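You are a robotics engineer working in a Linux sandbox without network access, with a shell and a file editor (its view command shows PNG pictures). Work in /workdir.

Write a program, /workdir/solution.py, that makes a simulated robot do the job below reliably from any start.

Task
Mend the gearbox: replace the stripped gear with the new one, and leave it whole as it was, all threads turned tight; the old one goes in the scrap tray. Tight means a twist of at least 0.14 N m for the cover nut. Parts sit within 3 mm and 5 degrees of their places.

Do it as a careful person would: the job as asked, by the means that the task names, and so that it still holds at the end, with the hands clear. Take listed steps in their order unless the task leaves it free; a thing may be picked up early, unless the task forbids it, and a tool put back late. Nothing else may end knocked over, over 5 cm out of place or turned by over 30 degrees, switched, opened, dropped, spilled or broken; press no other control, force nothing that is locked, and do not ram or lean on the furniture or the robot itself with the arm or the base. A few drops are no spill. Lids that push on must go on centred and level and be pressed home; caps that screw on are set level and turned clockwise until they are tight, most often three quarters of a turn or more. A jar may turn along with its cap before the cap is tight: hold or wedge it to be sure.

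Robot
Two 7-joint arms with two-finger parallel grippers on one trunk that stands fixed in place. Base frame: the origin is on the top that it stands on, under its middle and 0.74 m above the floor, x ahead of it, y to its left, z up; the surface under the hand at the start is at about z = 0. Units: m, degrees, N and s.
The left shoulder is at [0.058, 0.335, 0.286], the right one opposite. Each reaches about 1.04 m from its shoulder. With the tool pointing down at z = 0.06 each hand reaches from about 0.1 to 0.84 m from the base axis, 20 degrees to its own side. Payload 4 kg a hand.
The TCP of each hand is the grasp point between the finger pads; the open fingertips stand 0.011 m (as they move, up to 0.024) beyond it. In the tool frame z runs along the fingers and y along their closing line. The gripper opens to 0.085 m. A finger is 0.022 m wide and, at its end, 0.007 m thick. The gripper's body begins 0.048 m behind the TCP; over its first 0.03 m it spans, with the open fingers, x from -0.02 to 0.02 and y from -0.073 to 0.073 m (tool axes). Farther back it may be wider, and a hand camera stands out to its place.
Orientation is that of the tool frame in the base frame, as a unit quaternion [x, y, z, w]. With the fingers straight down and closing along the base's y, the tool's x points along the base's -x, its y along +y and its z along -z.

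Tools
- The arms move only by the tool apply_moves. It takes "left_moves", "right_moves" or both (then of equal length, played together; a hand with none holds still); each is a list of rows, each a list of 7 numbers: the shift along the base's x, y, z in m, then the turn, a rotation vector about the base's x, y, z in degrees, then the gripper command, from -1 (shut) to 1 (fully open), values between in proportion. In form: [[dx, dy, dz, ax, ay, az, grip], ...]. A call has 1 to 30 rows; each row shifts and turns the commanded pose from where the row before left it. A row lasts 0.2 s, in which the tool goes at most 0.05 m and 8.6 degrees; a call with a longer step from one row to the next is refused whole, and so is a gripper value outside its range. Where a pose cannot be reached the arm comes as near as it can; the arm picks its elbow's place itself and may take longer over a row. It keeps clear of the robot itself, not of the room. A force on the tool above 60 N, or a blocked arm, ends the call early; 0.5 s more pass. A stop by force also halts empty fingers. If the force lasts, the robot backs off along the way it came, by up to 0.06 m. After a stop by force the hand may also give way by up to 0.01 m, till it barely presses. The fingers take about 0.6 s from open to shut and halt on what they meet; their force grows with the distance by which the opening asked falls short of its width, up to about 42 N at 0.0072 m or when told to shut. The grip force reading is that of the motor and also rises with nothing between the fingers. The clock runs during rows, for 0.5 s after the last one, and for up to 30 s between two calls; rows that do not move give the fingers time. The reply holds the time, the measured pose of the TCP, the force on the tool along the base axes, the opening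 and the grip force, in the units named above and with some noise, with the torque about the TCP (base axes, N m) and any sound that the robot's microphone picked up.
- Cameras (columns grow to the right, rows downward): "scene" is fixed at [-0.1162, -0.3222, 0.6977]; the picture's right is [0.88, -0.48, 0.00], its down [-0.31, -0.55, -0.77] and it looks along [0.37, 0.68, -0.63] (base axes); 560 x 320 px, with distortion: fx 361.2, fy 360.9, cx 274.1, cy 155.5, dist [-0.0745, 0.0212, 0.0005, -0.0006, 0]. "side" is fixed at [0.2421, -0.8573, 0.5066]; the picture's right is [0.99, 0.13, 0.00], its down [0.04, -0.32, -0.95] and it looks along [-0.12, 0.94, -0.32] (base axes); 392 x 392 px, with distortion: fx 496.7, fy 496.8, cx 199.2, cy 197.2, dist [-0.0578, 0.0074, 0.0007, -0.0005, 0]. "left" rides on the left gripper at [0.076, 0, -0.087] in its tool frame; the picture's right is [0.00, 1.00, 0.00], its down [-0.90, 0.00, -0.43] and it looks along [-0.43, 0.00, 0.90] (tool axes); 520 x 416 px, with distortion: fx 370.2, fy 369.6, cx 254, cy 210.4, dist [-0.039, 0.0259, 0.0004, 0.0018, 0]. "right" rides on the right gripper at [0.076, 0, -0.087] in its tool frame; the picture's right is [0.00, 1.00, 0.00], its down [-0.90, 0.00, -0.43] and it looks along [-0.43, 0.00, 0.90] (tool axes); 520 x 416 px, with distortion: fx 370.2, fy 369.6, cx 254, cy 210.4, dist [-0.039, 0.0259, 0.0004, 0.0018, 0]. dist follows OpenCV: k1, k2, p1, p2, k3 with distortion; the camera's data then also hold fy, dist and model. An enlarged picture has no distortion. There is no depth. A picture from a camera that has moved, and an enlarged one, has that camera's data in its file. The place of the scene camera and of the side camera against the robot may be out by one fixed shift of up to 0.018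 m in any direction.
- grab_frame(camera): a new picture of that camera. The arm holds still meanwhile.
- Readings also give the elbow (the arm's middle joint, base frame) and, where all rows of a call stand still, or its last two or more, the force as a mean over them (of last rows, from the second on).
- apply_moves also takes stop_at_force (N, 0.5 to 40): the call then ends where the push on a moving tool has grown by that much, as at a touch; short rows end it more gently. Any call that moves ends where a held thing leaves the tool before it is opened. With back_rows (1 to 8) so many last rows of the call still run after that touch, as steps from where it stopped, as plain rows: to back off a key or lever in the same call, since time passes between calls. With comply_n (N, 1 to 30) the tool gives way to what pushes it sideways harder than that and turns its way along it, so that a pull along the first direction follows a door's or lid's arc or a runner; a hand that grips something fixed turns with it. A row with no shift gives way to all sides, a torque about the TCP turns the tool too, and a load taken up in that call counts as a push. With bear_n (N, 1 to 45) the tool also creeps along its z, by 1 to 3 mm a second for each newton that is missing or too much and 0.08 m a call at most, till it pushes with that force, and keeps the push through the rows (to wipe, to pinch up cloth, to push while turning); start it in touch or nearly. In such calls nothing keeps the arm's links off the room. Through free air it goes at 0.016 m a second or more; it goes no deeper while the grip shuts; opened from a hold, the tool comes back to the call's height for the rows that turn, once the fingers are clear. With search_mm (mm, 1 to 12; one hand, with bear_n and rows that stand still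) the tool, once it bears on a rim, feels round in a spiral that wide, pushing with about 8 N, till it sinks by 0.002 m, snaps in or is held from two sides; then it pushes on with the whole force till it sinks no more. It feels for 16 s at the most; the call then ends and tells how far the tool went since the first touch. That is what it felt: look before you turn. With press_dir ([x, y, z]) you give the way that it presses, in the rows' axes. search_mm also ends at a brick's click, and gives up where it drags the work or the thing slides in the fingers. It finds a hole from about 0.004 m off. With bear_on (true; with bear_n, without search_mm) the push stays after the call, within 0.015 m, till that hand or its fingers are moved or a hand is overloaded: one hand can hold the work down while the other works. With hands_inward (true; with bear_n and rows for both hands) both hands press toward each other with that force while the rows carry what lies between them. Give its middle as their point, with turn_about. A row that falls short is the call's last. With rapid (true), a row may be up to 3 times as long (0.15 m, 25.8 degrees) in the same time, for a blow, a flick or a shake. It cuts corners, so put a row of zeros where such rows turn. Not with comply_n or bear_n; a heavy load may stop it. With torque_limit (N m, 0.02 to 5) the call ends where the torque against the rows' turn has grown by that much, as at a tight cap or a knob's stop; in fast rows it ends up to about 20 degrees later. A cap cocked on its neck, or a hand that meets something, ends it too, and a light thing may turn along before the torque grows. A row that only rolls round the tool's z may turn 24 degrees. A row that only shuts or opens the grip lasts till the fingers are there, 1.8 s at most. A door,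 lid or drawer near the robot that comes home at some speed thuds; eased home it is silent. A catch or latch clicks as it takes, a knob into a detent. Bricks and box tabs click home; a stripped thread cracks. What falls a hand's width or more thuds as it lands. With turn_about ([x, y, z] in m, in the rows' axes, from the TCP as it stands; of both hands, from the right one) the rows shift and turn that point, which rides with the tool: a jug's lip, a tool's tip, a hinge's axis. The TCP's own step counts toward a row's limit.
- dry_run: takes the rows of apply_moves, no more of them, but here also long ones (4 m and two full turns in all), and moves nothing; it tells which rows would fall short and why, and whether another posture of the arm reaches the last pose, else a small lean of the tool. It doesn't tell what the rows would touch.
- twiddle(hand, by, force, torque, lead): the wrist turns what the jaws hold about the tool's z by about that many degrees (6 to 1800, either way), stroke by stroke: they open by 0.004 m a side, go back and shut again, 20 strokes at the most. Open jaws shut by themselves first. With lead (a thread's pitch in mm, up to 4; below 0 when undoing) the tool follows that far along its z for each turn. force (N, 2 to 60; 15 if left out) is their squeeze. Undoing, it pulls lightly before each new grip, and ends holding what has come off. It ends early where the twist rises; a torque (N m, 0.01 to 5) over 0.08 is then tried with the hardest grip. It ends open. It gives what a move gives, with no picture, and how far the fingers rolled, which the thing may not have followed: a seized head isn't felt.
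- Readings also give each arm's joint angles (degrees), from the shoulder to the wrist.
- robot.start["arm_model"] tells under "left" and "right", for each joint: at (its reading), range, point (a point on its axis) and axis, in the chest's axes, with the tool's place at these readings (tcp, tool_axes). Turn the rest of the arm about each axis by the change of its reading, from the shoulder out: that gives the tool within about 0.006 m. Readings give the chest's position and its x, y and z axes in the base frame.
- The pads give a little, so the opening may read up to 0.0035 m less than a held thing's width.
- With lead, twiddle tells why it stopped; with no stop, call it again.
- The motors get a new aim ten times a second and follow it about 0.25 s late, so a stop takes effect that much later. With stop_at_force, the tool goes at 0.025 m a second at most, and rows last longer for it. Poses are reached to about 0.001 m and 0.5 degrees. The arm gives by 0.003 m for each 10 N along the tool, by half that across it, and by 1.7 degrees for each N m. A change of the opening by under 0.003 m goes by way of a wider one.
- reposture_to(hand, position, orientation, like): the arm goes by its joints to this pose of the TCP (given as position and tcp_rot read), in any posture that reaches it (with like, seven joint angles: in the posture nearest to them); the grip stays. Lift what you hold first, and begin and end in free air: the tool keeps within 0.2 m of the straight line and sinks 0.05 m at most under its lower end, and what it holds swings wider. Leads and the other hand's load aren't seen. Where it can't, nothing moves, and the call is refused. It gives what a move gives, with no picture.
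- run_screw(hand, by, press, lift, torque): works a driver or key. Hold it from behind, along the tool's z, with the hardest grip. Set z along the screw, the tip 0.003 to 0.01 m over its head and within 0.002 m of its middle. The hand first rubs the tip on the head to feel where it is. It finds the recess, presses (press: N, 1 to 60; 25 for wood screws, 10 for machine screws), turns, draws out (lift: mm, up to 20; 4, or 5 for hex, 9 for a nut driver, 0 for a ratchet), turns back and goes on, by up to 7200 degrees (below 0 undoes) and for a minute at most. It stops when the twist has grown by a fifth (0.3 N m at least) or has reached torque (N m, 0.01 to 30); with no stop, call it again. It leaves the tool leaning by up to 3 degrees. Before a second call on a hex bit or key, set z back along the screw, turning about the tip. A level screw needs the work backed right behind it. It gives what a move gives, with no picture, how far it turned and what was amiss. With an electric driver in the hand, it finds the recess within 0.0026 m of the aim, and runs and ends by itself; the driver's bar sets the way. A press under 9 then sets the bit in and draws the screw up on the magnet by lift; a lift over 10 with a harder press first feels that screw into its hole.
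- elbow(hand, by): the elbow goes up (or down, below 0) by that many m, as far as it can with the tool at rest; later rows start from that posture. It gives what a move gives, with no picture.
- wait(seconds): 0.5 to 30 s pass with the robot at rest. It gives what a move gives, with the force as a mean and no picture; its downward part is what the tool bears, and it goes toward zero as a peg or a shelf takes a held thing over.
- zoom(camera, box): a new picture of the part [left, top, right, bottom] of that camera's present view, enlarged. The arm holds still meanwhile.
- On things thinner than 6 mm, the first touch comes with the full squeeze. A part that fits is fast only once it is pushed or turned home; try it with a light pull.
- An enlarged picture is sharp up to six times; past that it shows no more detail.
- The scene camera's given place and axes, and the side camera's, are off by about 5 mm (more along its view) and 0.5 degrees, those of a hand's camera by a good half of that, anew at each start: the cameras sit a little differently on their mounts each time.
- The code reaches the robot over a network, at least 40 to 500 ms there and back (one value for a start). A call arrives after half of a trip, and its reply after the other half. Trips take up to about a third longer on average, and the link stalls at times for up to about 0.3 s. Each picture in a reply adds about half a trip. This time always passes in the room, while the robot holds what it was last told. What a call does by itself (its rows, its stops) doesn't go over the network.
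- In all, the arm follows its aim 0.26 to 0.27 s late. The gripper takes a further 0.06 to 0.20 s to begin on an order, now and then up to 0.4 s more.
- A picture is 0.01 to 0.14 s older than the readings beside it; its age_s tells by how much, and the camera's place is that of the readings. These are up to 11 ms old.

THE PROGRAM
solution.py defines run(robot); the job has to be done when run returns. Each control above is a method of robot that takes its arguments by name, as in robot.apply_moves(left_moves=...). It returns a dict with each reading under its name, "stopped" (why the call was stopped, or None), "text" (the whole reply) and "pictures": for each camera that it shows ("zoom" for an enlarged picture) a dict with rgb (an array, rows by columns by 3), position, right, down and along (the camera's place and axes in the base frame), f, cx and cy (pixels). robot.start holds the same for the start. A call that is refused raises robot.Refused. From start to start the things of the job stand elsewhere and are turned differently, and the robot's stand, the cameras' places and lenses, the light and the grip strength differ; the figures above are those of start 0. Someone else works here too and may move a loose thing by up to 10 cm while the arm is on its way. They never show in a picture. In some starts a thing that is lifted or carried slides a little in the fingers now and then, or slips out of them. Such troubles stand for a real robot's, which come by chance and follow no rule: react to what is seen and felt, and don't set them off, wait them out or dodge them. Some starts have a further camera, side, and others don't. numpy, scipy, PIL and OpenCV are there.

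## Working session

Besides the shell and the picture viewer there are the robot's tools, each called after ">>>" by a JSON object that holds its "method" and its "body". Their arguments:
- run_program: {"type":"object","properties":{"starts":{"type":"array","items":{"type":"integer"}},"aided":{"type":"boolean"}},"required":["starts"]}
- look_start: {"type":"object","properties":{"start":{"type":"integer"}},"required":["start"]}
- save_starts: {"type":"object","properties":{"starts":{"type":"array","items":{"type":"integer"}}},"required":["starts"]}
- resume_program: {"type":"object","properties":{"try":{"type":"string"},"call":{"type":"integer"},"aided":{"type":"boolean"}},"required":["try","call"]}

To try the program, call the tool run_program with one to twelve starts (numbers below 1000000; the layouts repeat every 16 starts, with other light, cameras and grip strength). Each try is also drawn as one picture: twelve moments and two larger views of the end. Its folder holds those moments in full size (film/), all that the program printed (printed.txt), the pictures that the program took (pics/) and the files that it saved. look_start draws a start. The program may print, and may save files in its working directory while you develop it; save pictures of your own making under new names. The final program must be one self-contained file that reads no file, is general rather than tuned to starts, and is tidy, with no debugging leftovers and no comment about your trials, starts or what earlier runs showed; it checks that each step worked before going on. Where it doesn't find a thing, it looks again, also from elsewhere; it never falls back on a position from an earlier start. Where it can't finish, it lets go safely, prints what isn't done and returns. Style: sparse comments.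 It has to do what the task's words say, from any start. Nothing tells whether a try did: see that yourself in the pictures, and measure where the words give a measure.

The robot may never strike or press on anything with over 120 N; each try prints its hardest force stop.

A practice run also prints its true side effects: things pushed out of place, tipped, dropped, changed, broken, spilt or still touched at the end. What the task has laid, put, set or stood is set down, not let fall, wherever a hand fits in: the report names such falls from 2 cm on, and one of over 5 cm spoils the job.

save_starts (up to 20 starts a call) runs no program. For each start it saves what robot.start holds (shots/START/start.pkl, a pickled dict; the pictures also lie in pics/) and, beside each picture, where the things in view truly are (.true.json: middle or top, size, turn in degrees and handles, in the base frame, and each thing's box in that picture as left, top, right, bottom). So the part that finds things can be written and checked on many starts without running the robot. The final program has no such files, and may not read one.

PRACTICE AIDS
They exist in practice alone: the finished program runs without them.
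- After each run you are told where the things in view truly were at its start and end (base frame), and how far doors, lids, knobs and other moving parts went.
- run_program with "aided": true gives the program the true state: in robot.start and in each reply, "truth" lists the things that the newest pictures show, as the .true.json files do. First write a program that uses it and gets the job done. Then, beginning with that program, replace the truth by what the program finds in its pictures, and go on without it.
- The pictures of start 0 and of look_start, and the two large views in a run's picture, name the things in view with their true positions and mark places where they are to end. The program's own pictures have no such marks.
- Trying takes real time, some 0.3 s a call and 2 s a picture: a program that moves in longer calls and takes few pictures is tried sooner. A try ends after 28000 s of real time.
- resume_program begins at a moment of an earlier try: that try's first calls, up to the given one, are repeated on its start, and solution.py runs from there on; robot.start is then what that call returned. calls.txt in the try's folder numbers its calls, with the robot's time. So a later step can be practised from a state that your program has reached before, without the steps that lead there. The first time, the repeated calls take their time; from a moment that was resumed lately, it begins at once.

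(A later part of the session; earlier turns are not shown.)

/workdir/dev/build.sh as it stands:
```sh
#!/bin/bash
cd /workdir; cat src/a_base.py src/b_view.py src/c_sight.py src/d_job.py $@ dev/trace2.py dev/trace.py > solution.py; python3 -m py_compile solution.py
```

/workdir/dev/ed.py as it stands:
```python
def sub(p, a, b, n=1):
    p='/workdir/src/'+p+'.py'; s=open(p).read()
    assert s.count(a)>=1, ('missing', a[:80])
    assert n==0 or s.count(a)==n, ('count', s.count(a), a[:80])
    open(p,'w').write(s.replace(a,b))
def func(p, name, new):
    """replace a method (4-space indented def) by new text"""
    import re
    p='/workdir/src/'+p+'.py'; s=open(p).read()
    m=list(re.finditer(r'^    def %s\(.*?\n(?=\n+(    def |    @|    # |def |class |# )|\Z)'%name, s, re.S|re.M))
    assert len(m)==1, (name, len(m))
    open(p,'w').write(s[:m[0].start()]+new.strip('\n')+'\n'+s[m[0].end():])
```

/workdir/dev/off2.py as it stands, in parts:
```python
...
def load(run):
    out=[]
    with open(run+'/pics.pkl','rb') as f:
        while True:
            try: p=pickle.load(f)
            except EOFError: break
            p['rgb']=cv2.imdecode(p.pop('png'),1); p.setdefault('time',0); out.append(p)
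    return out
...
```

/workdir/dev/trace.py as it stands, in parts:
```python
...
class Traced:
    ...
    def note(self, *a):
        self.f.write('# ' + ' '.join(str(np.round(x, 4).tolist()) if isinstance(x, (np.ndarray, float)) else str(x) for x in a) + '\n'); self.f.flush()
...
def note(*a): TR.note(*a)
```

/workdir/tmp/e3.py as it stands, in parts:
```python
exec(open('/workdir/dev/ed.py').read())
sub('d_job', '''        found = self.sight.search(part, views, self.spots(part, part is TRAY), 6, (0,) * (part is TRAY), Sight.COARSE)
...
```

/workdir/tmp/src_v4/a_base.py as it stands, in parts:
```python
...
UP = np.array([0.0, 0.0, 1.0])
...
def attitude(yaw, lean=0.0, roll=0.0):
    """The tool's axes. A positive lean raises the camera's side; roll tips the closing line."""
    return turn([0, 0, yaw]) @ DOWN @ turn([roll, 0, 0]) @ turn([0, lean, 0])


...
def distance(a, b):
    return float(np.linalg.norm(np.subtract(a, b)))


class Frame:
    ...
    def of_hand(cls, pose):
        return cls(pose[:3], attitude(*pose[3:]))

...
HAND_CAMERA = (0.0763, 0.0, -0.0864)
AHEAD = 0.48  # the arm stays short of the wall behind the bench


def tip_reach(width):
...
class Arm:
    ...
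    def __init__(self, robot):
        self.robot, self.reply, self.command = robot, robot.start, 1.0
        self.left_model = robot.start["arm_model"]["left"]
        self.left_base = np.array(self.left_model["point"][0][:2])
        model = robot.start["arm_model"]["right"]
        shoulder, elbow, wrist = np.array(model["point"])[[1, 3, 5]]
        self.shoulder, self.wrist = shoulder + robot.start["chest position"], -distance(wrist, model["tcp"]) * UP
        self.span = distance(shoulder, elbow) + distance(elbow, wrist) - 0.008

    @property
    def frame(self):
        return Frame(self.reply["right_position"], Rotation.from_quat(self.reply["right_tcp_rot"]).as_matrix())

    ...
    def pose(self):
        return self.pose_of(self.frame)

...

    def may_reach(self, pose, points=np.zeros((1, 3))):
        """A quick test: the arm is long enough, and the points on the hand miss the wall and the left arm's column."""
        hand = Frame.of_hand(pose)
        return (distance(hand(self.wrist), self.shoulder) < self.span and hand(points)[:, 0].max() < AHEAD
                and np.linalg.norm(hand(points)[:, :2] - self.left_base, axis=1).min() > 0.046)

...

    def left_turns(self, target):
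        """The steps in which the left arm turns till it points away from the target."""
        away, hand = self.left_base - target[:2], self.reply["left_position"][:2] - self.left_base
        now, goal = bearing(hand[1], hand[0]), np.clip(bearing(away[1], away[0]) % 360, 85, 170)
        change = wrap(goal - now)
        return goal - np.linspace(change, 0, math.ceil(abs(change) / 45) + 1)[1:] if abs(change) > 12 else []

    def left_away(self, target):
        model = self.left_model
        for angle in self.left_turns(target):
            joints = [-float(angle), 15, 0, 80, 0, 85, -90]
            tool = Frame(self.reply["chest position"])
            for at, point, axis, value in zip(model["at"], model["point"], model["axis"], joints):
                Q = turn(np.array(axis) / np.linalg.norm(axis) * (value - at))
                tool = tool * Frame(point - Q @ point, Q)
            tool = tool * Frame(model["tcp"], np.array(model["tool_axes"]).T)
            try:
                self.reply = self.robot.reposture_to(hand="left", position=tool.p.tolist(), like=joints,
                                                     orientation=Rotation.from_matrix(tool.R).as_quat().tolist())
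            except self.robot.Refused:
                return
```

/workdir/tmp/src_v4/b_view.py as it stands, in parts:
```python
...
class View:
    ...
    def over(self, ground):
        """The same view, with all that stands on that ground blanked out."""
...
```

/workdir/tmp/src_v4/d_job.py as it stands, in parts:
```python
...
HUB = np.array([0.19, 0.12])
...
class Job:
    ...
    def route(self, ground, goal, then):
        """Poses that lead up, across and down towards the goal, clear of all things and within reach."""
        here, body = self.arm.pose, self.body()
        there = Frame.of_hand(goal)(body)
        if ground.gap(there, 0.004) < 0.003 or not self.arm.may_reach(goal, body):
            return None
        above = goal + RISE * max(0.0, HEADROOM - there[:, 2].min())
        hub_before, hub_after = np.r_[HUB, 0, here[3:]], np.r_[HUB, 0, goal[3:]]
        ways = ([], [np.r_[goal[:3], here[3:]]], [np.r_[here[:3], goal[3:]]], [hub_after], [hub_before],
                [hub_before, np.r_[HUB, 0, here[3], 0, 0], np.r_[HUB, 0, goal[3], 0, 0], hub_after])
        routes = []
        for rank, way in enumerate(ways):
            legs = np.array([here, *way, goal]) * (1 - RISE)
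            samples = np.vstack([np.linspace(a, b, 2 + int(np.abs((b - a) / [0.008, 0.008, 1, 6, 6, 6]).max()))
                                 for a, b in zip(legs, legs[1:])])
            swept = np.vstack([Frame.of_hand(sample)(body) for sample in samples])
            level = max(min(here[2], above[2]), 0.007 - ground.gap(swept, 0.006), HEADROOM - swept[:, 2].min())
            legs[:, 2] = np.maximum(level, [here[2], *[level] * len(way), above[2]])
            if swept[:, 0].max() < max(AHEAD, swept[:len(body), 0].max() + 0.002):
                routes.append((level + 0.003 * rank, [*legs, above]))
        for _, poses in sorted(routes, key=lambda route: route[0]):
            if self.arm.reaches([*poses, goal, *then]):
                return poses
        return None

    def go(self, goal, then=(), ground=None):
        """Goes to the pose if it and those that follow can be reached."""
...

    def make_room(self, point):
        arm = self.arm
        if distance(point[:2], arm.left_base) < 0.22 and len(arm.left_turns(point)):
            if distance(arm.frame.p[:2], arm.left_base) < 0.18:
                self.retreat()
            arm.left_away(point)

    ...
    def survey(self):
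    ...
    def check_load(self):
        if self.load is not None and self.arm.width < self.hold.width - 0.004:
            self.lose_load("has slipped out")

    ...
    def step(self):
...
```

```bash
cd /workdir; sed -n 661,961p src/d_job.py; cat dev/trace2.py dev/trace.py
```

```text
    def set_down(self):
        part = self.load
        note('== set down', part.name)
        way = self.bring(self.free_spots(), 0.05)
        if not self.lower(way, 0):
            self.arm.shift(0.03 * UP)
            before = self.grasp
            self.check_grasp()
            if distance(before.p, self.grasp.p) < 0.002 or not self.lower(way, 0):
                self.failed_spots.append(way[0])
                raise Trouble(f"the {part.name} does not come down to the bench")
        self.release()
        if way[2]:
            self.failed_spots.append(way[0])
            self.miss(part)

    def let_go(self):
        """Puts the load down by feel alone."""
        arm, part = self.arm, self.load
        arm.shift(max(0.0, 0.17 - arm.pose[2]) * UP, 0.005, stop_at_force=10)
        with suppress(Trouble):
            poses = (self.hold_pose(*way) for way in self.free_spots())
            any(self.go(np.r_[pose[:2], 0.17, pose[3:]], [pose]) for pose in poses)
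        if self.load is not None:
            arm.shift(-arm.pose[2] * UP, 0.005, stop_at_force=3)
            self.load, self.places[part] = None, arm.frame * self.grasp
            self.miss(part)
        arm.grip(self.hold.opening)
        arm.shift(0.05 * UP, 0.005, stop_at_force=10)

    def put_in(self, host, offset, entry):
        """Puts the load in the tray or in the parked cover, wherever that is by now."""
        note('== put in', host.name)
        for _ in range(4):
            point = self.places[host](offset)
            self.make_room(point)
            way = self.bring(self.ways_to(point), 0.045)
            if not self.look(host):
                raise Trouble(f"the {host.name} is not where it was")
            way = (self.places[host](offset), *way[1:])
            if distance(point, way[0]) < 0.005:
                self.arm.follow([self.hold_pose(*way) + 0.03 * RISE], 0.01)
                if self.lower(way, entry):
                    return self.release()
                self.draw(0.02)
        raise NoWay(f"the {self.load.name} does not go into the {host.name}")

    def seat(self):
        """Puts the load in its place in the gearbox, and keeps hold of it."""
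        part, arm = self.load, self.arm
        note('== seat', part.name)
        point = self.box([*part.seat[:2], STUD_TOP - part.entry] if part is NUT else part.seat)
        self.make_room(self.box(NUT.seat))
        for _ in range(3):
            way = self.bring(self.ways_to(point), 0.016 if part is NUT else 0.045)
            if part is COVER:
                top = self.places[SPINDLE](0.059 * UP) - self.box(SPINDLE.seat)
                over_spindle = self.hold_pose(point + top * [1, 1, 0] + 0.036 * UP, way[1])
                arm.follow([over_spindle])
                arm.settle(over_spindle)
                arm.shift(-0.012 * UP, 0.002, stop_at_force=3)
            if self.lower(way, part.entry):
                return way
            self.draw(max(0.005, self.hold_pose(*way)[2] + 0.04 - arm.pose[2]))
        if part is not NEW_GEAR:
            self.done.discard(ORDER[ORDER.index(part) - 1])
        raise NoWay(f"the {part.name} does not go home")

    # The nut

    def nut_pose(self, foot, yaw):
        """The fingers stay well above the cover, lest they drag it round."""
        return self.grip_pose(Frame([*self.box(NUT.seat)[:2], foot + 0.002]), NUT.holds[0], (yaw, 0, 0), -NUT_OFFSET)

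    def reach_nut(self, foot):
        """Brings the open fingers round the nut on its stud; gives the yaws between which they can turn it."""
        arm, self.hold = self.arm, NUT.holds[0]
        self.make_room(self.box(NUT.seat))
        arm.grip(self.hold.opening)
        if distance(arm.frame.p, self.nut_pose(foot, arm.pose[3])[:3]) > 0.006:
            if not any(self.go(self.nut_pose(foot + 0.026, yaw), [self.nut_pose(foot, yaw)]) for yaw in (-210, -180, -240, -135)):
                raise NoWay("the nut is out of reach")
            pose = self.nut_pose(foot, arm.pose[3])
            arm.settle(pose + 0.026 * RISE, 0.001)
            if not arm.follow([pose], 0.005, stop_at_force=4):
                self.miss(NUT)
                raise Trouble("the fingers met something beside the nut")
        now = arm.pose[3]
        low, high = (next((yaw for yaw in yaws if arm.reaches([self.nut_pose(foot, at) for at in np.linspace(now, yaw, 6)])), now)
                     for yaws in (range(-285, int(now), 15), range(max(-90, int(now)), int(now), -15)))
        if high - low < 45:
            raise NoWay("there is no room to turn the nut")
        note('span', low, high)
        return low, min(high, low + 192)

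    def regrip_nut(self, foot, yaw):
        """The open fingers turn back above the gear's stem, which stands close by."""
        arm, goal, above = self.arm, self.nut_pose(foot, yaw), self.nut_pose(foot + 0.007, self.arm.pose[3])
        arm.set_opening(self.hold.opening)
        arm.play([arm.row(), arm.row(above[:3] - arm.frame.p), *arm.stroke(yaw - arm.pose[3], 0), arm.row(-0.007 * UP)])
        arm.settle(goal, 0.0009)
        arm.grip(0.0)
        if abs(arm.width - self.hold.width) > 0.003:
            arm.grip(self.hold.opening)
            self.miss(NUT)
            raise Trouble("no hold on the nut")

    def unscrew(self):
        note('== unscrew')
        arm, foot, turned = self.arm, self.places[NUT].p[2], 0.0
        self.done.discard(NUT)
        low, high = self.reach_nut(foot)
        while turned < 3600:
            self.regrip_nut(foot, low)
            start = arm.pose[3]
            arm.play(arm.stroke(high - start, (high - start) / 360 * PITCH, 12 if turned else 8))
            angle = max(arm.pose[3] - start, 10)
            turned, foot = turned + angle, min(foot + angle / 360 * PITCH, STUD_TOP - NUT.entry)
            self.places[NUT] = self.box * Frame([*NUT.seat[:2], foot])
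            gripped = arm.frame
            arm.shift(0.006 * UP, 0.001, stop_at_force=4)
            if arm.pose[2] > gripped.p[2] + 0.004 or arm.width < self.hold.width - 0.004:
                note('turned', turned)
                self.take_hold(NUT, arm.frame * gripped.inverse() * self.places[NUT])
                return self.draw(0.008)
        raise Trouble("the nut does not come off")

    def run_down(self, low, high):
        """Screws the nut on till it meets the cover."""
        arm, foot, turned, jams = self.arm, self.places[NUT].p[2], 0.0, 0
        while turned < 3600 and jams < 3:
            self.regrip_nut(foot, high)
            start = arm.pose[3]
            if turned < 350 and foot > NUT.seat[2] + 0.004:
                arm.play(arm.stroke(low - start, 0, 8), bear_n=4, comply_n=2)
            else:
                arm.play(arm.stroke(low - start, (low - start) / 360 * PITCH), torque_limit=0.08)
            angle = max(start - arm.pose[3], 10)
            turned, foot = turned + angle, max(foot - angle / 360 * PITCH, NUT.seat[2])
            self.places[NUT] = self.box * Frame([*NUT.seat[:2], foot])
            if arm.stopped:
                if self.nut_gap() < 0.002:
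                    return True
                jams += 1
        return False

    def nut_gap(self):
        TR.tag = 'gap nut'
        seat = self.box * Frame(NUT.seat)
        views = self.sight.close_up(NUT, seat, 0.015)
        fits = [align(NUT.shape, seat * Frame(gap * UP), views, [0.0002, 0.0002, 0.004, 0, 0, 0], Sight.FINE[1:])
                for gap in (0, 0.003, 0.006)]
        frame, score = max(fits, key=lambda fit: fit[1])
        note('nut gap', 1000 * (frame.p[2] - seat.p[2]), '%.2f' % score, ERR(NUT, frame))
        return frame.p[2] - seat.p[2] if score > 0.4 else math.inf

    def tighten(self):
        note('== tighten')
        arm = self.arm
        low, high = self.reach_nut(self.places[NUT].p[2])
        if not self.run_down(low, high):
            self.unscrew()
            self.park(NUT)
            self.miss(NUT)
            raise Trouble("the nut does not run down its thread")
        # A weak grip slips on the knurl and takes more strokes to draw the nut tight.
        note('== slip')
        strokes, firm = int(np.clip(round(12 - arm.reply["right_grasp_force"] / 4), 2, 9)), 0
        for _ in range(strokes):
            self.regrip_nut(NUT.seat[2], min(high, (low + high) / 2 + 30))
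            arm.play(arm.stroke(-min(60, high - low), 0, 2), torque_limit=0.25)
            firm += arm.stopped
            note('twist', arm.reply["right_moment"][2])
            if firm == 2:
                break
        arm.grip(self.hold.opening)
        arm.shift(0.045 * UP)
        arm.grip(0.085)

    def check_closed(self):
        if not any(self.go((*self.box.p[:2], 0.13, yaw, 0, 0)) for yaw in (-270, -225, -180)):
            raise NoWay("the gearbox cannot be looked at")
        if not self.look(COVER) or not self.is_seated(COVER):
            self.done.discard(COVER)
            raise Trouble("the cover has shifted under the nut")
        if self.nut_gap() > 0.0025:
            self.miss(NUT)
            raise Trouble("the nut is not down on the cover")

    # The course of the job

    def take(self, part):
        if self.load not in (None, part):
            self.park(self.load)
        if self.load is None:
            if part is NUT and self.is_seated(NUT):
                self.unscrew()
            else:
                self.pick(part)

    def park(self, part):
        self.take(part)
        try:
            if part is SPINDLE and COVER in self.parked and self.places[COVER].tilt < 3:
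                self.put_in(COVER, (NUT.seat[0], 0, 0.001), SPINDLE.entry)
        except NoWay:
            pass
        if self.load is not None:
            self.set_down()
        self.parked.add(part)

    def install(self, part):
        if part is not NUT or self.load is not None or not self.is_seated(NUT):
            self.take(part)
            if abs(self.slant) > 27:
                return self.park(part)
            try:
                if part is OLD_GEAR:
                    return self.put_in(TRAY, TRAY_FLOOR * UP, 0)
                way = self.seat()
            except NoWay:
                self.park(part)
                raise
            if part is not NUT:
                return self.release(seated=True)
            self.load, self.places[NUT] = None, Frame(way[0])
        self.tighten()
        self.check_closed()
        self.done.add(NUT)

    def step(self):
        if TRAY not in self.places and TRAY not in self.missing:
            return self.survey()
        if self.missing:
            return self.find(self.missing[0])
        wanted = next(part for part in ORDER if part not in self.done)
        stray = wanted is OLD_GEAR and (np.abs(self.box.inverse()(self.places[OLD_GEAR].p)[:2]) > np.divide(HOUSING_SIZE, 2)).any()
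        for part in reversed(ORDER[max(ORDER.index(wanted) + 1, 2):]):
            if part not in self.parked and not stray:
                return self.park(part)
        self.install(wanted)
        if wanted is NUT and self.upset:
            self.upset = False
            self.missing += [TRAY, OLD_GEAR]

    def back_off(self, trouble):
        """After a failed step: up and away, with whatever is still in the fingers."""
        arm = self.arm
        self.upset |= OLD_GEAR in self.done and distance(arm.frame.p[:2], self.places[TRAY].p[:2]) < 0.12
        if self.load is None and arm.width > 0.004:
            arm.grip(max(arm.width + 0.008, 0.0425 * (arm.command + 1)))
        if arm.pose[2] < 0.14:
            arm.shift(0.035 * UP, 0.005, stop_at_force=10)
        if self.load is not None and arm.width > self.hold.width - 0.004 and not self.check_grasp():
            self.let_go()
        if isinstance(trouble, NoWay):
            if distance(arm.frame.p[:2], arm.left_base) < 0.18:
                arm.left_away(arm.frame.p)
            with suppress(Trouble):
                self.retreat()

    def work(self):
        troubles = 0
        for _ in range(60):
            if len(self.done) == len(ORDER) and not self.missing:
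                return
            try:
                self.check_load()
                self.step()
            except Trouble as trouble:
                print(f"{trouble}.".capitalize()); note('TROUBLE', trouble)
                self.back_off(trouble)
                troubles += 1
                if troubles > 14:
                    break
        raise Stuck("too much has gone wrong")

    def leave(self):
        """Sets down what is still held and takes the hand clear."""
        for _ in range(3):
            try:
                self.check_load()
                if self.load is not None:
                    self.set_down()
            except Trouble as trouble:
                self.back_off(trouble)
        if self.load is not None:
            self.let_go()
        self.arm.shift(max(0.0, 0.22 - self.arm.pose[2]) * UP, 0.02)
        self.arm.grip(0.085)


def run(robot):
    job = Job(robot)
    try:
        job.work()
        print("The gearbox is mended.")
    except (Stuck, robot.Refused) as reason:
        print(f"Not finished: {reason}. Not in place: {', '.join(part.name for part in ORDER if part not in job.done)}.")
    job.leave()


def ERR(part, frame):
    x = TR.truth.get(NAMES.get(part.name, part.name))
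    if x is None: return 'at %s t%.0f h%.1f' % (np.round(1000 * frame(part.middle), 1).tolist(), frame.tilt, frame.heading)
    h = part.corners[:, 2].max()
    return 'err %s t%.0f/%.0f' % (np.round(1000 * (frame([0, 0, h / 2]) - x['centre']), 1).tolist(), frame.tilt, x['tilt'])


import pickle, time, traceback
NAMES = {'cover nut': 'nut', 'gear cover': 'cover', 'clutch spindle': 'spindle', 'stripped gear': 'stripped gear', 'new gear': 'new gear', 'scrap tray': 'tray'}
class Traced:
    def __init__(self, robot):
        self._r = robot; self.start = robot.start; self.Refused = robot.Refused; self.truth = {}; self.n = 0
        self.f = open('log.txt', 'w'); self.jf = open('joints.txt', 'w'); self.pf = open('pics.pkl', 'wb'); self.shown = {}; self.tag = ''; self.last = robot.start
        self._upd(robot.start)
    def _upd(self, r):
        t = r.get('truth') or []
        for x in (t['things'] if isinstance(t, dict) else t):
            if 'centre' in x: self.truth[NAMES.get(x['name'], x['name'])] = x
    def note(self, *a):
        self.f.write('# ' + ' '.join(str(np.round(x, 4).tolist()) if isinstance(x, (np.ndarray, float)) else str(x) for x in a) + '\n'); self.f.flush()
    def __getattr__(self, name):
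        fn = getattr(self._r, name)
        def call(**k):
            self.n += 1
            try: r = fn(**k)
            except self.Refused as e:
                self.f.write('%d %s REFUSED %s\n' % (self.n, name, str(e)[:200])); raise
            self._upd(r)
            if name == 'dry_run':
                self.f.write('%d dry %s\n' % (self.n, 'no %d: ' % len(k['right_moves']) + r['text'].replace('\n', ' | ')[:300] if 'fall short' in r['text'] else 'ok')); return r
            if name in ('grab_frame', 'zoom'):
                p = dict(r['pictures']['zoom' if name == 'zoom' else k['camera']]); p['png'] = cv2.imencode('.png', p.pop('rgb'))[1]
                p.update(n=self.n, tag=self.tag, cam=k['camera'], truth=dict(self.truth), tcp=self.last['right_position'], quat=self.last['right_tcp_rot'], w=self.last['right_grip_width'])
                pickle.dump(p, self.pf); self.pf.flush(); self.f.write('%d pic %s\n' % (self.n, self.tag)); return r
            self.last = r
            R = Rotation.from_quat(r['right_tcp_rot']).as_matrix(); g = r['right_joint angles'][6] - 100
            ch = ''
            for n_, x in self.truth.items():
                v = (x['centre'], x['yaw'], x['tilt'])
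                if self.shown.get(n_) != v:
                    self.shown[n_] = v; ch += ' %s%s y%.0f t%.0f' % (n_[:5], [round(c * 1000) for c in x['centre']], x['yaw'], x['tilt'])
            extra = ' | '.join(x for x in r['text'].split('\n') if x.strip() and not x.startswith(('left_', 'right_', 'chest', 'time_s', 'truth', 'right joints', 'left joints')))
            ch = ' E%s' % [round(c * 100) for c in r['right_elbow']] + ch
            self.jf.write(repr((self.n, name, r['right_joint angles'], r['right_elbow'], r['right_position'], r['right_tcp_rot'], k.get('right_moves'))) + '\n'); self.jf.flush()
            self.f.write('%d %s t%.1f [%.1f %.1f %.1f] y%.1f l%.1f F%s M%s w%.1f g%.0f %s%s %s\n' % (self.n, name[:3] + (str(len(k['right_moves'])) if 'right_moves' in k else ''), r['time_s'], *[c * 1000 for c in r['right_position']],
                g + wrap(math.degrees(math.atan2(-R[0, 1], R[1, 1])) - g), math.degrees(math.atan2(R[2, 0], -R[2, 2])), r['right_contact_force'], r['right_moment'], r['right_grip_width'] * 1000, r['right_grasp_force'],
                ','.join('%s=%s' % (a[:4], b) for a, b in k.items() if a not in ('right_moves', 'hand', 'position', 'orientation', 'like')), ch, extra[:260])); self.f.flush()
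            return r
        return call

_run = run
def run(robot):
    global TR
    TR = Traced(robot); t0 = time.time()
    try: _run(TR)
    except Exception:
        TR.note(traceback.format_exc()); print(traceback.format_exc()[-900:])
    print('sim %.0f s, real %.0f s, %d calls' % (TR.last['time_s'], time.time() - t0, TR.n))
def note(*a): TR.note(*a)
```

```bash
cd /workdir; cat dev/ed.py; cat > dev/t22.py <<'EOF'
import glob, math, numpy as np, pickle
from scipy.spatial.transform import Rotation
st = pickle.load(open(sorted(glob.glob('shots/*/start.pkl'))[0],'rb'))
model = st["arm_model"]["right"]
shoulder, elbow, wrist = np.array(model["point"])[[1, 3, 5]]
S = shoulder + st["chest position"]; a = np.linalg.norm(shoulder-elbow); b = np.linalg.norm(elbow-wrist); L = np.linalg.norm(wrist-np.array(model['tcp']))
print(S,a,b,L, model['range'])
def bend(p, R):
    z = R[:,2]; W = p - L*z; d = W-S; n = np.linalg.norm(d); u = d/n
    up = np.array([0,0,1.])-u[2]*u; up/=np.linalg.norm(up)
    c = np.clip((b*b+n*n-a*a)/(2*b*n),-1,1); s = math.sqrt(1-c*c)
    g = -(s*u + c*up)
    return math.degrees(math.asin(z@g))
rows=[]
for f in sorted(glob.glob('runs/04[67]_*/joints.txt')):
    m=[]
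    for line in open(f):
        n,name,j,e,p,q,r = eval(line)
        m.append((j[5], j[4], bend(np.array(p),Rotation.from_quat(q).as_matrix()), e[0], n))
    m=np.array(m); rows.append(m); k=m[:,2].argmin()
    print(f[5:-11], 'min j6 %.0f'%m[:,0].min(), 'min bend %.1f'%m[:,2].min(), 'at n%d j6 %.0f j5 %.0f'%(m[k,4],m[k,0],m[k,1]), 'max|j5| %.0f'%np.abs(m[:,1]).max(), 'elbow x %.2f..%.2f'%(m[:,3].min(),m[:,3].max()))
m=np.vstack(rows)
for lo in range(-30,60,5):
    s=m[(m[:,2]>=lo)&(m[:,2]<lo+5)]
    if len(s): print(lo,len(s),'j6',np.percentile(s[:,0],[0,10,50,90,100]).round(0),'|j5|',np.percentile(np.abs(s[:,1]),[0,50,90,100]).round(0))
EOF
python3 dev/t22.py
```

```text
def sub(p, a, b, n=1):
    p='/workdir/src/'+p+'.py'; s=open(p).read()
    assert s.count(a)>=1, ('missing', a[:80])
    assert n==0 or s.count(a)==n, ('count', s.count(a), a[:80])
    open(p,'w').write(s.replace(a,b))
def func(p, name, new):
    """replace a method (4-space indented def) by new text"""
    import re
    p='/workdir/src/'+p+'.py'; s=open(p).read()
    m=list(re.finditer(r'^    def %s\(.*?\n(?=\n+(    def |    @|    # |def |class |# )|\Z)'%name, s, re.S|re.M))
    assert len(m)==1, (name, len(m))
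    open(p,'w').write(s[:m[0].start()]+new.strip('\n')+'\n'+s[m[0].end():])
[ 0.0637 -0.3333  0.2859] 0.4208345161699549 0.3143983142448445 0.30950003231017603 [[-175.0, 175.0], [-126.0, 126.0], [-175.0, 175.0], [2.0, 145.0], [-175.0, 175.0], [-117.0, 117.0], [-175.0, 175.0]]
046_start64 min j6 10 min bend 9.1 at n129 j6 10 j5 -25 max|j5| 35 elbow x -0.02..0.17
046_start65 min j6 19 min bend 16.9 at n306 j6 19 j5 27 max|j5| 54 elbow x -0.05..0.29
046_start66 min j6 20 min bend 16.9 at n126 j6 20 j5 -33 max|j5| 33 elbow x -0.03..0.19
046_start67 min j6 16 min bend 15.4 at n231 j6 16 j5 -11 max|j5| 28 elbow x -0.03..0.18
046_start68 min j6 18 min bend 14.4 at n312 j6 18 j5 -39 max|j5| 48 elbow x -0.04..0.21
046_start69 min j6 55 min bend 46.7 at n25 j6 55 j5 -37 max|j5| 37 elbow x 0.01..0.16
046_start70 min j6 30 min bend 28.7 at n181 j6 30 j5 -22 max|j5| 29 elbow x -0.04..0.19
046_start71 min j6 27 min bend 26.1 at n181 j6 27 j5 -17 max|j5| 34 elbow x -0.03..0.20
046_start72 min j6 13 min bend 11.4 at n129 j6 13 j5 -33 max|j5| 33 elbow x -0.04..0.18
046_start73 min j6 14 min bend 13.0 at n172 j6 15 j5 -33 max|j5| 45 elbow x -0.04..0.24
046_start74 min j6 13 min bend 11.1 at n139 j6 13 j5 -33 max|j5| 33 elbow x -0.03..0.18
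046_start75 min j6 12 min bend 11.7 at n234 j6 12 j5 -20 max|j5| 30 elbow x -0.04..0.18
047_start69 min j6 -73 min bend -23.7 at n291 j6 -28 j5 -30 max|j5| 173 elbow x -0.04..0.41
047_start76 min j6 32 min bend 24.8 at n167 j6 32 j5 -38 max|j5| 38 elbow x -0.01..0.20
047_start77 min j6 31 min bend 29.9 at n190 j6 31 j5 -19 max|j5| 29 elbow x -0.04..0.19
047_start78 min j6 -69 min bend 10.4 at n1062 j6 35 j5 73 max|j5| 160 elbow x -0.03..0.24
047_start79 min j6 11 min bend 10.7 at n285 j6 11 j5 -23 max|j5| 35 elbow x -0.05..0.21
047_start80 min j6 16 min bend 14.1 at n215 j6 17 j5 -39 max|j5| 39 elbow x -0.05..0.20
047_start81 min j6 26 min bend 22.7 at n178 j6 27 j5 -34 max|j5| 34 elbow x -0.05..0.18
047_start82 min j6 3 min bend -7.6 at n328 j6 28 j5 -105 max|j5| 105 elbow x -0.03..0.34
047_start83 min j6 15 min bend 13.7 at n306 j6 16 j5 -33 max|j5| 44 elbow x -0.04..0.27
047_start84 min j6 -42 min bend -33.5 at n548 j6 -42 j5 -35 max|j5| 67 elbow x -0.03..0.44
047_start86 min j6 -118 min bend -31.6 at n380 j6 -62 j5 -52 max|j5| 174 elbow x -0.17..0.43
047_start87 min j6 29 min bend 27.8 at n180 j6 29 j5 -17 max|j5| 32 elbow x -0.04..0.21
-30 4 j6 [-56. -51. -38. -33. -30.] |j5| [25. 37. 49. 55.]
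-25 22 j6 [-59. -54. -33.  52.  52.] |j5| [ 16.  62. 122. 122.]
-20 7 j6 [-50. -49. -30.  46.  51.] |j5| [ 28.  66. 117. 117.]
-15 1 j6 [45. 45. 45. 45. 45.] |j5| [112. 112. 112. 112.]
-10 5 j6 [27. 27. 28. 28. 28.] |j5| [102. 105. 105. 105.]
-5 4 j6 [-40. -38.  -3.  28.  28.] |j5| [83. 90. 97. 97.]
0 2 j6 [ 3.  6. 16. 26. 28.] |j5| [34. 60. 80. 85.]
5 6 j6 [10. 10. 10. 10. 10.] |j5| [23. 24. 25. 25.]
10 97 j6 [-36.  13.  14.  21.  36.] |j5| [  6.  30.  53. 113.]
15 113 j6 [-21.  16.  20.  33.  43.] |j5| [  6.  28.  58. 154.]
20 219 j6 [21. 22. 25. 30. 45.] |j5| [ 2. 22. 40. 61.]
25 287 j6 [-48.  27.  30.  34. 100.] |j5| [  0.  22.  36. 153.]
30 476 j6 [-102.   32.   34.   37.   52.] |j5| [  0.  19.  31. 158.]
35 502 j6 [-111.  -38.   38.   41.   75.] |j5| [  0.  19. 129. 165.]
40 423 j6 [-111.   41.   44.   50.   80.] |j5| [  0.  18.  49. 165.]
45 596 j6 [-52.  47.  50.  53.  79.] |j5| [  0.  17.  27. 153.]
50 1183 j6 [-118.   51.   54.   57.   90.] |j5| [  0.  19.  28. 167.]
55 3146 j6 [-118.   56.   59.   61.  118.] |j5| [  0.  17.  28. 174.]
```

```bash
cd /workdir; cat >> dev/t22.py <<'EOF'
import sys
print()
prev=None
for line in open('runs/047_start78/joints.txt'):
    n,name,j,e,p,q,r = eval(line)
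    if 1045<n<1110:
        R=Rotation.from_quat(q).as_matrix()
        print(n,name,j,np.round(p,3),'bend %.0f'%bend(np.array(p),R), np.round(R[:,2],2), len(r or []))
EOF
python3 dev/t22.py | tail -32
```

```text
1069 apply_moves [46.5, 32.8, -18.8, 122.7, 21.3, 27.4, -111.8] [ 0.232 -0.02   0.054] bend 26 [-0.01  0.01 -1.  ] 7
1070 apply_moves [46.5, 33.0, -18.8, 122.5, 21.3, 27.4, -111.8] [ 0.232 -0.019  0.053] bend 26 [-0.01  0.01 -1.  ] 1
1071 apply_moves [46.7, 32.8, -18.8, 122.5, 21.2, 27.5, -111.8] [ 0.232 -0.018  0.054] bend 26 [-0.01  0.01 -1.  ] 1
1072 apply_moves [46.6, 32.7, -19.0, 122.5, 21.1, 27.7, -111.7] [ 0.232 -0.019  0.055] bend 26 [-0.01  0.01 -1.  ] 1
1073 apply_moves [46.7, 32.8, -18.8, 122.5, 21.2, 27.5, -111.8] [ 0.232 -0.019  0.054] bend 26 [-0.01  0.01 -1.  ] 1
1074 apply_moves [46.7, 32.8, -18.8, 122.5, 21.2, 27.6, -111.8] [ 0.232 -0.019  0.054] bend 26 [-0.01  0.01 -1.  ] 1
1076 apply_moves [46.1, 32.2, -19.3, 122.3, 20.7, 28.3, -111.3] [ 0.232 -0.02   0.059] bend 27 [-0.01  0.01 -1.  ] 2
1077 apply_moves [45.7, 31.3, -19.9, 122.1, 20.1, 29.4, -110.8] [ 0.232 -0.02   0.065] bend 28 [-0.01  0.01 -1.  ] 2
1078 reposture_to [45.7, 31.4, -19.9, 122.1, 20.2, 29.4, -110.8] [ 0.232 -0.02   0.065] bend 28 [-0.01  0.01 -1.  ] 0
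1080 apply_moves [62.2, 33.5, -16.2, 100.3, 11.8, 47.5, -140.1] [0.19  0.107 0.118] bend 47 [-0.    0.01 -1.  ] 10
1081 apply_moves [73.3, 41.2, -9.6, 82.9, 7.2, 55.8, -159.7] [0.161 0.199 0.121] bend 56 [-0.    0.01 -1.  ] 5
1083 apply_moves [73.2, 43.7, -10.3, 84.4, 8.8, 52.6, -161.2] [0.158 0.197 0.092] bend 53 [-0.  0. -1.] 6
1084 apply_moves [73.1, 43.8, -10.3, 84.0, 8.8, 52.8, -161.1] [0.16  0.199 0.093] bend 53 [-0.  0. -1.] 1
1085 apply_moves [73.2, 43.9, -10.3, 84.0, 8.8, 52.7, -161.1] [0.16  0.199 0.091] bend 53 [-0.  0. -1.] 1
1086 apply_moves [73.3, 45.1, -9.9, 84.8, 8.8, 50.7, -161.1] [0.16  0.198 0.076] bend 51 [-0.  0. -1.] 9
1087 apply_moves [73.6, 45.2, -9.6, 84.5, 8.9, 51.2, -161.2] [0.16  0.198 0.077] bend 51 [ 0. -0. -1.] 12
1088 apply_moves [73.6, 45.2, -9.6, 84.5, 8.8, 51.1, -161.2] [0.16  0.198 0.076] bend 51 [ 0. -0. -1.] 1
1089 apply_moves [73.4, 42.7, -9.8, 83.3, 8.2, 54.8, -160.5] [0.161 0.197 0.105] bend 55 [ 0. -0. -1.] 3
1091 apply_moves [73.4, 42.8, -9.8, 83.3, 8.2, 54.8, -160.5] [0.161 0.197 0.105] bend 55 [ 0. -0. -1.] 1
1093 apply_moves [67.3, 33.7, -9.1, 105.8, 7.7, 41.1, -155.9] [0.182 0.088 0.09 ] bend 41 [ 0. -0. -1.] 6
1095 apply_moves [66.2, 33.8, -10.8, 105.7, 9.1, 41.5, -157.3] [0.182 0.088 0.092] bend 41 [ 0. -0. -1.] 1
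1096 apply_moves [67.0, 37.2, -9.6, 107.0, 9.8, 36.8, -157.6] [0.183 0.088 0.061] bend 37 [ 0. -0. -1.] 7
1097 apply_moves [66.3, 37.1, -10.0, 107.1, 9.4, 36.6, -157.0] [0.183 0.088 0.061] bend 37 [-0.01  0.   -1.  ] 1
1099 apply_moves [66.2, 36.6, -10.1, 106.9, 9.2, 37.3, -156.9] [0.183 0.088 0.066] bend 37 [-0.01  0.   -1.  ] 2
1100 apply_moves [66.0, 35.9, -10.2, 106.6, 9.0, 38.2, -156.5] [0.184 0.088 0.071] bend 38 [-0.01  0.   -1.  ] 2
1102 apply_moves [72.8, 37.0, -9.7, 88.7, 7.1, 53.9, -159.5] [0.158 0.172 0.132] bend 54 [ 0.    0.01 -1.  ] 8
1104 apply_moves [71.6, 40.1, -10.8, 90.4, 8.4, 49.2, -160.2] [0.16  0.174 0.099] bend 49 [-0.01  0.02 -1.  ] 7
1105 apply_moves [71.5, 40.0, -10.8, 90.8, 8.4, 49.0, -160.1] [0.16  0.172 0.099] bend 49 [-0.01  0.02 -1.  ] 1
1106 apply_moves [71.8, 40.2, -10.7, 90.7, 8.4, 48.7, -160.3] [0.159 0.173 0.096] bend 49 [-0.01  0.02 -1.  ] 1
1107 apply_moves [71.8, 40.1, -10.7, 90.7, 8.4, 48.9, -160.2] [0.159 0.173 0.098] bend 49 [-0.01  0.02 -1.  ] 1
1108 apply_moves [71.6, 40.0, -10.7, 90.6, 8.4, 49.0, -160.1] [0.16  0.172 0.099] bend 49 [-0.01  0.02 -1.  ] 1
1109 apply_moves [71.8, 41.0, -10.4, 91.3, 8.5, 47.4, -160.1] [0.16  0.172 0.087] bend 47 [-0.01  0.02 -1.  ] 7
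```

```bash
cd /workdir; cat > dev/t23.py <<'EOF'
exec(open('dev/t22.py').read().split('rows=[]')[0])
import sys
for run in sys.argv[1:]:
    print(run)
    recs=[eval(l) for l in open('runs/%s/joints.txt'%run)]
    for k,(n,name,j,e,p,q,r) in enumerate(recs):
        if k and ((j[5]<0)!=(recs[k-1][2][5]<0) or abs(j[4]-recs[k-1][2][4])>60):
            for (n,name,j,e,p,q,r) in recs[k-2:k+1]:
                R=Rotation.from_quat(q).as_matrix()
                print(' ',n,name[:5],j,np.round(p,3),'bend %.0f'%bend(np.array(p),R), np.round(R[:,2],2), len(r or []))
            print()
EOF
python3 dev/t23.py 047_start78 047_start82 047_start84 | head -60
```

```text
[ 0.0637 -0.3333  0.2859] 0.4208345161699549 0.3143983142448445 0.30950003231017603 [[-175.0, 175.0], [-126.0, 126.0], [-175.0, 175.0], [2.0, 145.0], [-175.0, 175.0], [-117.0, 117.0], [-175.0, 175.0]]
047_start78
  794 apply [101.4, 68.2, -18.1, 19.0, 16.9, 93.8, -107.4] [-0.11   0.35   0.156] bend 84 [ 0. -0. -1.] 8
  806 apply [101.4, 68.2, -18.1, 19.0, 16.8, 93.8, -107.4] [-0.11   0.35   0.156] bend 84 [ 0. -0. -1.] 1
  834 apply [98.8, 62.5, -65.5, 61.2, 78.2, 91.7, -107.6] [-0.174  0.274  0.179] bend 55 [ 0.3  0.3 -0.9] 9

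  1201 apply [91.6, 61.7, -7.2, 94.4, 49.3, 74.6, -163.4] [0.226 0.038 0.023] bend 43 [ 0.71 -0.41 -0.58] 1
  1202 apply [91.5, 57.8, -7.5, 95.4, 48.2, 76.7, -161.2] [0.225 0.038 0.055] bend 44 [ 0.71 -0.41 -0.58] 3
  1205 apply [61.0, 27.6, 3.3, 123.6, 153.8, -20.8, -116.6] [0.235 0.033 0.081] bend 18 [-0.02  0.22 -0.98] 18

047_start82
  331 apply [44.9, 42.3, -8.2, 131.8, -103.1, 27.5, -8.5] [0.168 0.067 0.032] bend -7 [-0.29  0.49 -0.82] 2
  332 apply [44.5, 41.6, -8.6, 131.7, -101.6, 27.2, -10.2] [0.169 0.067 0.037] bend -6 [-0.29  0.49 -0.82] 2
  346 apply [96.3, 32.2, 37.0, 117.7, -26.9, 40.2, -102.0] [0.195 0.017 0.086] bend 36 [ 0.02 -0.04 -1.  ] 8

047_start84
  537 apply [86.0, 41.8, 12.0, 85.6, -9.9, 53.9, -161.3] [0.161 0.19  0.102] bend 53 [-0. -0. -1.] 3
  539 apply [86.0, 41.8, 12.0, 85.6, -9.9, 54.0, -161.3] [0.161 0.19  0.102] bend 54 [-0. -0. -1.] 1
  541 apply [12.5, 41.5, -48.3, 144.5, -15.9, -22.9, -119.3] [0.22  0.018 0.081] bend -22 [ 0.    0.57 -0.82] 10

  541 apply [12.5, 41.5, -48.3, 144.5, -15.9, -22.9, -119.3] [0.22  0.018 0.081] bend -22 [ 0.    0.57 -0.82] 10
  542 elbow [29.5, 33.0, -23.2, 145.0, 26.5, -24.3, -163.4] [0.221 0.018 0.081] bend -22 [ 0.    0.57 -0.82] 0
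  543 apply [5.9, 59.0, -61.1, 145.0, -36.7, -37.5, -91.9] [0.222 0.018 0.052] bend -29 [-0.    0.58 -0.82] 6

  551 apply [9.7, 62.8, -60.4, 142.7, -37.1, -41.0, -91.2] [0.222 0.037 0.037] bend -31 [ 0.01  0.57 -0.82] 2
  554 apply [8.1, 54.8, -62.8, 142.3, -42.8, -34.3, -90.6] [0.222 0.037 0.069] bend -24 [ 0.01  0.57 -0.82] 2
  555 elbow [34.0, 36.0, -21.0, 143.0, 23.1, -26.2, -161.7] [0.222 0.037 0.068] bend -24 [ 0.01  0.57 -0.82] 0

  554 apply [8.1, 54.8, -62.8, 142.3, -42.8, -34.3, -90.6] [0.222 0.037 0.069] bend -24 [ 0.01  0.57 -0.82] 2
  555 elbow [34.0, 36.0, -21.0, 143.0, 23.1, -26.2, -161.7] [0.222 0.037 0.068] bend -24 [ 0.01  0.57 -0.82] 0
  556 apply [55.3, 37.1, -24.2, 105.8, 28.0, 51.0, -156.2] [0.223 0.036 0.085] bend 46 [ 0.09 -0.16 -0.98] 8
```

```bash
cd /workdir; cat > dev/t24.py <<'EOF'
exec(open('dev/t22.py').read().split('rows=[]')[0])
import sys
for run,N in (('047_start78',1205),('047_start82',346)):
    recs=[eval(l) for l in open('runs/%s/joints.txt'%run)]
    k=[i for i,r in enumerate(recs) if r[0]==N][0]
    p=np.array(recs[k-1][4]); R=Rotation.from_quat(recs[k-1][5])
    out=[]
    for row in recs[k][6]:
        p=p+row[:3]; R=Rotation.from_rotvec(row[3:6],degrees=True)*R
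        out.append('%.0f'%bend(p,R.as_matrix()))
    print(run,out, recs[k-1][3], recs[k][3])
    for r in recs[k:k+12]: print(r[0],r[1][:5],r[2],np.round(r[4],3))
EOF
python3 dev/t24.py
```

```text
[ 0.0637 -0.3333  0.2859] 0.4208345161699549 0.3143983142448445 0.30950003231017603 [[-175.0, 175.0], [-126.0, 126.0], [-175.0, 175.0], [2.0, 145.0], [-175.0, 175.0], [-117.0, 117.0], [-175.0, 175.0]]
047_start78 ['45', '39', '33', '25', '18', '11', '3', '-3', '-9', '-12', '-13', '-12', '-8', '-3', '2', '8', '14', '19'] [0.0568, 0.025, 0.5097] [0.1577, -0.1611, 0.6576]
1205 apply [61.0, 27.6, 3.3, 123.6, 153.8, -20.8, -116.6] [0.235 0.033 0.081]
1206 apply [79.9, 32.6, 22.7, 113.9, 159.8, -37.1, -89.3] [0.238 0.032 0.078]
1207 apply [81.6, 35.3, 24.8, 114.8, 155.6, -34.7, -85.4] [0.238 0.031 0.059]
1209 apply [81.2, 35.5, 24.8, 114.0, 155.4, -35.9, -85.5] [0.237 0.032 0.06 ]
1210 apply [79.3, 38.9, 22.1, 115.2, 152.4, -30.8, -82.5] [0.238 0.032 0.031]
1211 apply [79.2, 39.0, 22.0, 115.3, 152.3, -30.7, -82.4] [0.238 0.033 0.03 ]
1212 apply [79.2, 38.9, 21.9, 115.6, 152.3, -30.4, -82.3] [0.237 0.032 0.03 ]
1213 apply [79.2, 38.9, 22.0, 115.6, 152.3, -30.5, -82.3] [0.237 0.032 0.03 ]
1215 apply [79.7, 38.2, 22.6, 115.4, 152.7, -31.3, -82.6] [0.237 0.031 0.036]
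1216 apply [80.1, 37.5, 23.3, 115.1, 153.2, -32.4, -83.0] [0.237 0.032 0.042]
1217 repos [80.1, 37.6, 23.2, 115.2, 153.1, -32.3, -83.0] [0.237 0.032 0.041]
1219 apply [99.7, 49.5, 38.9, 77.0, 147.9, -64.6, -147.0] [0.161 0.228 0.108]
047_start82 ['-3', '-1', '2', '9', '16', '23', '30', '36'] [0.2607, -0.1393, 0.5995] [0.04, -0.1039, 0.6373]
346 apply [96.3, 32.2, 37.0, 117.7, -26.9, 40.2, -102.0] [0.195 0.017 0.086]
347 apply [101.8, 57.2, 27.7, 96.7, 11.8, 73.3, -144.4] [ 0.231 -0.054  0.078]
348 apply [102.0, 57.8, 27.8, 96.8, 11.6, 72.9, -144.9] [ 0.231 -0.055  0.074]
350 apply [101.0, 63.2, 26.6, 95.9, 10.0, 68.6, -145.9] [ 0.232 -0.056  0.027]
351 apply [101.0, 63.2, 26.5, 95.7, 9.9, 68.8, -145.9] [ 0.232 -0.054  0.027]
352 apply [101.1, 63.2, 26.5, 95.9, 9.9, 68.6, -145.9] [ 0.231 -0.055  0.027]
353 apply [101.0, 63.2, 26.5, 95.7, 9.9, 68.8, -145.9] [ 0.232 -0.054  0.027]
354 apply [101.1, 63.2, 26.5, 95.9, 9.9, 68.6, -145.9] [ 0.231 -0.056  0.027]
355 apply [101.0, 63.7, 26.5, 95.7, 9.7, 68.4, -146.0] [ 0.232 -0.055  0.023]
356 apply [101.0, 63.7, 26.5, 95.7, 9.7, 68.4, -146.0] [ 0.232 -0.055  0.023]
357 apply [101.6, 60.0, 27.4, 96.6, 10.6, 70.8, -144.9] [ 0.231 -0.055  0.054]
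360 apply [63.4, 24.6, 10.2, 129.1, -9.3, 27.1, -105.7] [ 0.238 -0.07   0.078]
```

```bash
cd /workdir; cat > tmp/e1.py <<'EOF'
exec(open('/workdir/dev/ed.py').read())
sub('a_base','''        self.span = distance(shoulder, elbow) + distance(elbow, wrist) - 0.008
''','''        self.upper_arm, self.forearm = distance(shoulder, elbow), distance(elbow, wrist)
        self.span = self.upper_arm + self.forearm - 0.008
''')
sub('a_base','''AHEAD = 0.48  # the arm stays short of the wall behind the bench
''','''AHEAD = 0.48  # the arm stays short of the wall behind the bench
LEAST_BEND = 0.08  # a straighter wrist flips over and swings the elbow about
''')
func('a_base','may_reach','''
    def bend(self, hand):
        """The sine of the wrist's angle, with the elbow raised."""
        line = hand(self.wrist) - self.shoulder
        length = np.linalg.norm(line)
        along, across = line / length, np.cross(np.cross(line, UP), line)
        angle = math.acos(np.clip((self.forearm ** 2 + length ** 2 - self.upper_arm ** 2) / (2 * self.forearm * length), -1, 1))
        return -hand.R[:, 2] @ (math.sin(angle) * along + math.cos(angle) * across / np.linalg.norm(across))

    def may_reach(self, pose, points=np.zeros((1, 3))):
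        """A quick test: the arm can take the pose, and the points on the hand miss the wall and the left arm's column."""
        hand = Frame.of_hand(pose)
        return (distance(hand(self.wrist), self.shoulder) < self.span and self.bend(hand) > LEAST_BEND
                and hand(points)[:, 0].max() < AHEAD and np.linalg.norm(hand(points)[:, :2] - self.left_base, axis=1).min() > 0.046)
''')
sub('a_base','''    def left_turns(self, target):''','''    def reposture(self, hand, tool, joints):
        try:
            self.reply = self.robot.reposture_to(hand=hand, position=tool.p.tolist(), like=joints,
                                                 orientation=Rotation.from_matrix(tool.R).as_quat().tolist())
        except self.robot.Refused:
            return False
        return True

    def left_turns(self, target):''')
sub('a_base','''            tool = tool * Frame(model["tcp"], np.array(model["tool_axes"]).T)
            try:
                self.reply = self.robot.reposture_to(hand="left", position=tool.p.tolist(), like=joints,
                                                     orientation=Rotation.from_matrix(tool.R).as_quat().tolist())
            except self.robot.Refused:
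                return
''','''            if not self.reposture("left", tool * Frame(model["tcp"], np.array(model["tool_axes"]).T), joints):
                return
''')
sub('d_job','''            swept = np.vstack([Frame.of_hand(sample)(body) for sample in samples])
''','''            hands = [Frame.of_hand(sample) for sample in samples]
            swept = np.vstack([hand(body) for hand in hands])
''')
sub('d_job','''            if swept[:, 0].max() < max(AHEAD, swept[:len(body), 0].max() + 0.002):
''','''            bends = [self.arm.bend(Frame(level * UP) * hand) for hand in hands]
            if swept[:, 0].max() < max(AHEAD, swept[:len(body), 0].max() + 0.002) and min(bends) > min(LEAST_BEND, bends[0] - 0.01):
''')
sub('d_job','''    def make_room(self, point):''','''    def unwind(self):
        """Turns the wrist back if it has flipped over."""
        arm = self.arm
        twist, bend = arm.reply["right_joint angles"][4:6]
        if (bend < 0 or abs(twist) > 110) and self.go(np.r_[HUB, 0.34, arm.pose[3], 0, 0]):
            note('== unwind')
            arm.reposture("right", Frame(arm.frame.p, attitude(-180)), [80, 30, 0, 80, 0, 70, -80])

    def make_room(self, point):''')
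sub('d_job','''                self.check_load()
                self.step()
            except Trouble as trouble:
''','''                self.check_load()
                self.unwind()
                self.step()
            except (Trouble, self.arm.robot.Refused) as trouble:
''')
sub('d_job','''    except (Stuck, robot.Refused) as reason:
''','''    except Exception as reason:
        note(traceback.format_exc())
''')
EOF
python3 tmp/e1.py; cat dev/x2.py; cat dev/x6.py | head -40
```

```text
_bring = Job.bring
DROPS = dict(p=0.2, most=1, parts=None)
def bring(self, ways, above):
    if not hasattr(self, 'rng'):
        self.rng = np.random.default_rng(int(1e4 * sum(TR.start['right_position']) + 1e4 * TR.start['left_position'][1])); self.drops = 0
    part = self.load
    if self.drops >= DROPS['most'] or self.rng.random() > DROPS['p'] or (DROPS['parts'] and part.name not in DROPS['parts']):
        return _bring(self, ways, above)
    self.drops += 1
    go, share = self.go, self.rng.uniform(0.0, 1.15)
    follow = self.arm.follow
    def cut(poses, step=0.03, **k):
        rows = self.arm.rows_through(poses, step)
        self.arm.follow = follow
        self.arm.play(rows[:max(1, int(share * len(rows)))])
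        self.arm.grip(self.hold.width + 0.006); self.arm.wait(0.5); self.arm.grip(0.0)
        note('DROP', part.name, 'share %.2f' % share, self.arm.pose); print('drop', part.name)
        return False
    self.arm.follow = cut
    try: return _bring(self, ways, above)
    finally: self.arm.follow = follow
Job.bring = bring

def work(self):
    arm = self.arm
    arm.left_away(HUB + [0, 0.12])
    rng = np.random.default_rng(int(1e4 * TR.start['right_position'][0]))
    def lift():
        e = arm.reply['right_elbow']; arm.reply = arm.robot.elbow(hand='right', by=0.3); note('ELBOW', e, arm.reply['right_elbow'])
    def move(pose):
        if not arm.reaches([pose]): return
        rows = arm.rows_through([pose], 0.03)
        for k in range(0, len(rows), 5):
            if not arm.play(rows[k:k + 5]): return
            if arm.reply['right_elbow'][0] > 0.33 or arm.reply['right_elbow'][2] < 0.4:
                lift()
                if arm.reply['right_elbow'][0] > 0.33: return
    move(np.array([0.19, 0.12, 0.3, -180, 0, 0.]))
    for k in range(24):
        move(np.array([rng.uniform(0.1, 0.25), rng.uniform(-0.05, 0.25), rng.uniform(0.22, 0.26), rng.uniform(-285, 60), rng.choice([0, -35, 30, 65]), 0]))
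        note('THERE')
        if k % 2: lift()
        move(np.array([0.19, 0.12, 0.25, arm.pose[3], 0, 0.]))
        note('HUB')
Job.work = work
```

```bash
cd /workdir; sed -i 's/go, share = self.go, self.rng/share = self.rng/; s/follow = self.arm.follow/follow = self.arm.travel/; s/self.arm.follow = /self.arm.travel = /' dev/x2.py; cat dev/x2.py | sed -n 9,25p
cat > dev/x7.py <<'EOF'

def work(self):
    arm = self.arm
    self.survey()
    self.go(np.r_[HUB, 0.3, -180, 0, 0])
    note('flip', arm.reposture('right', arm.frame, [80, 30, 0, 80, 170, -70, 100]), arm.reply['right_joint angles'])
    self.go(np.r_[HUB, 0.15, arm.pose[3], 0, 0])
    self.unwind()
    note('after', arm.reply['right_joint angles'], arm.pose)
Job.work = work
EOF
dev/build.sh dev/x7.py
```

```text
        return _bring(self, ways, above)
    self.drops += 1
    share = self.rng.uniform(0.0, 1.15)
    follow = self.arm.travel
    def cut(poses, step=0.03, **k):
        rows = self.arm.rows_through(poses, step)
        self.arm.travel = follow
        self.arm.play(rows[:max(1, int(share * len(rows)))])
        self.arm.grip(self.hold.width + 0.006); self.arm.wait(0.5); self.arm.grip(0.0)
        note('DROP', part.name, 'share %.2f' % share, self.arm.pose); print('drop', part.name)
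        return False
    self.arm.travel = cut
    try: return _bring(self, ways, above)
    finally: self.arm.travel = follow
Job.bring = bring
```

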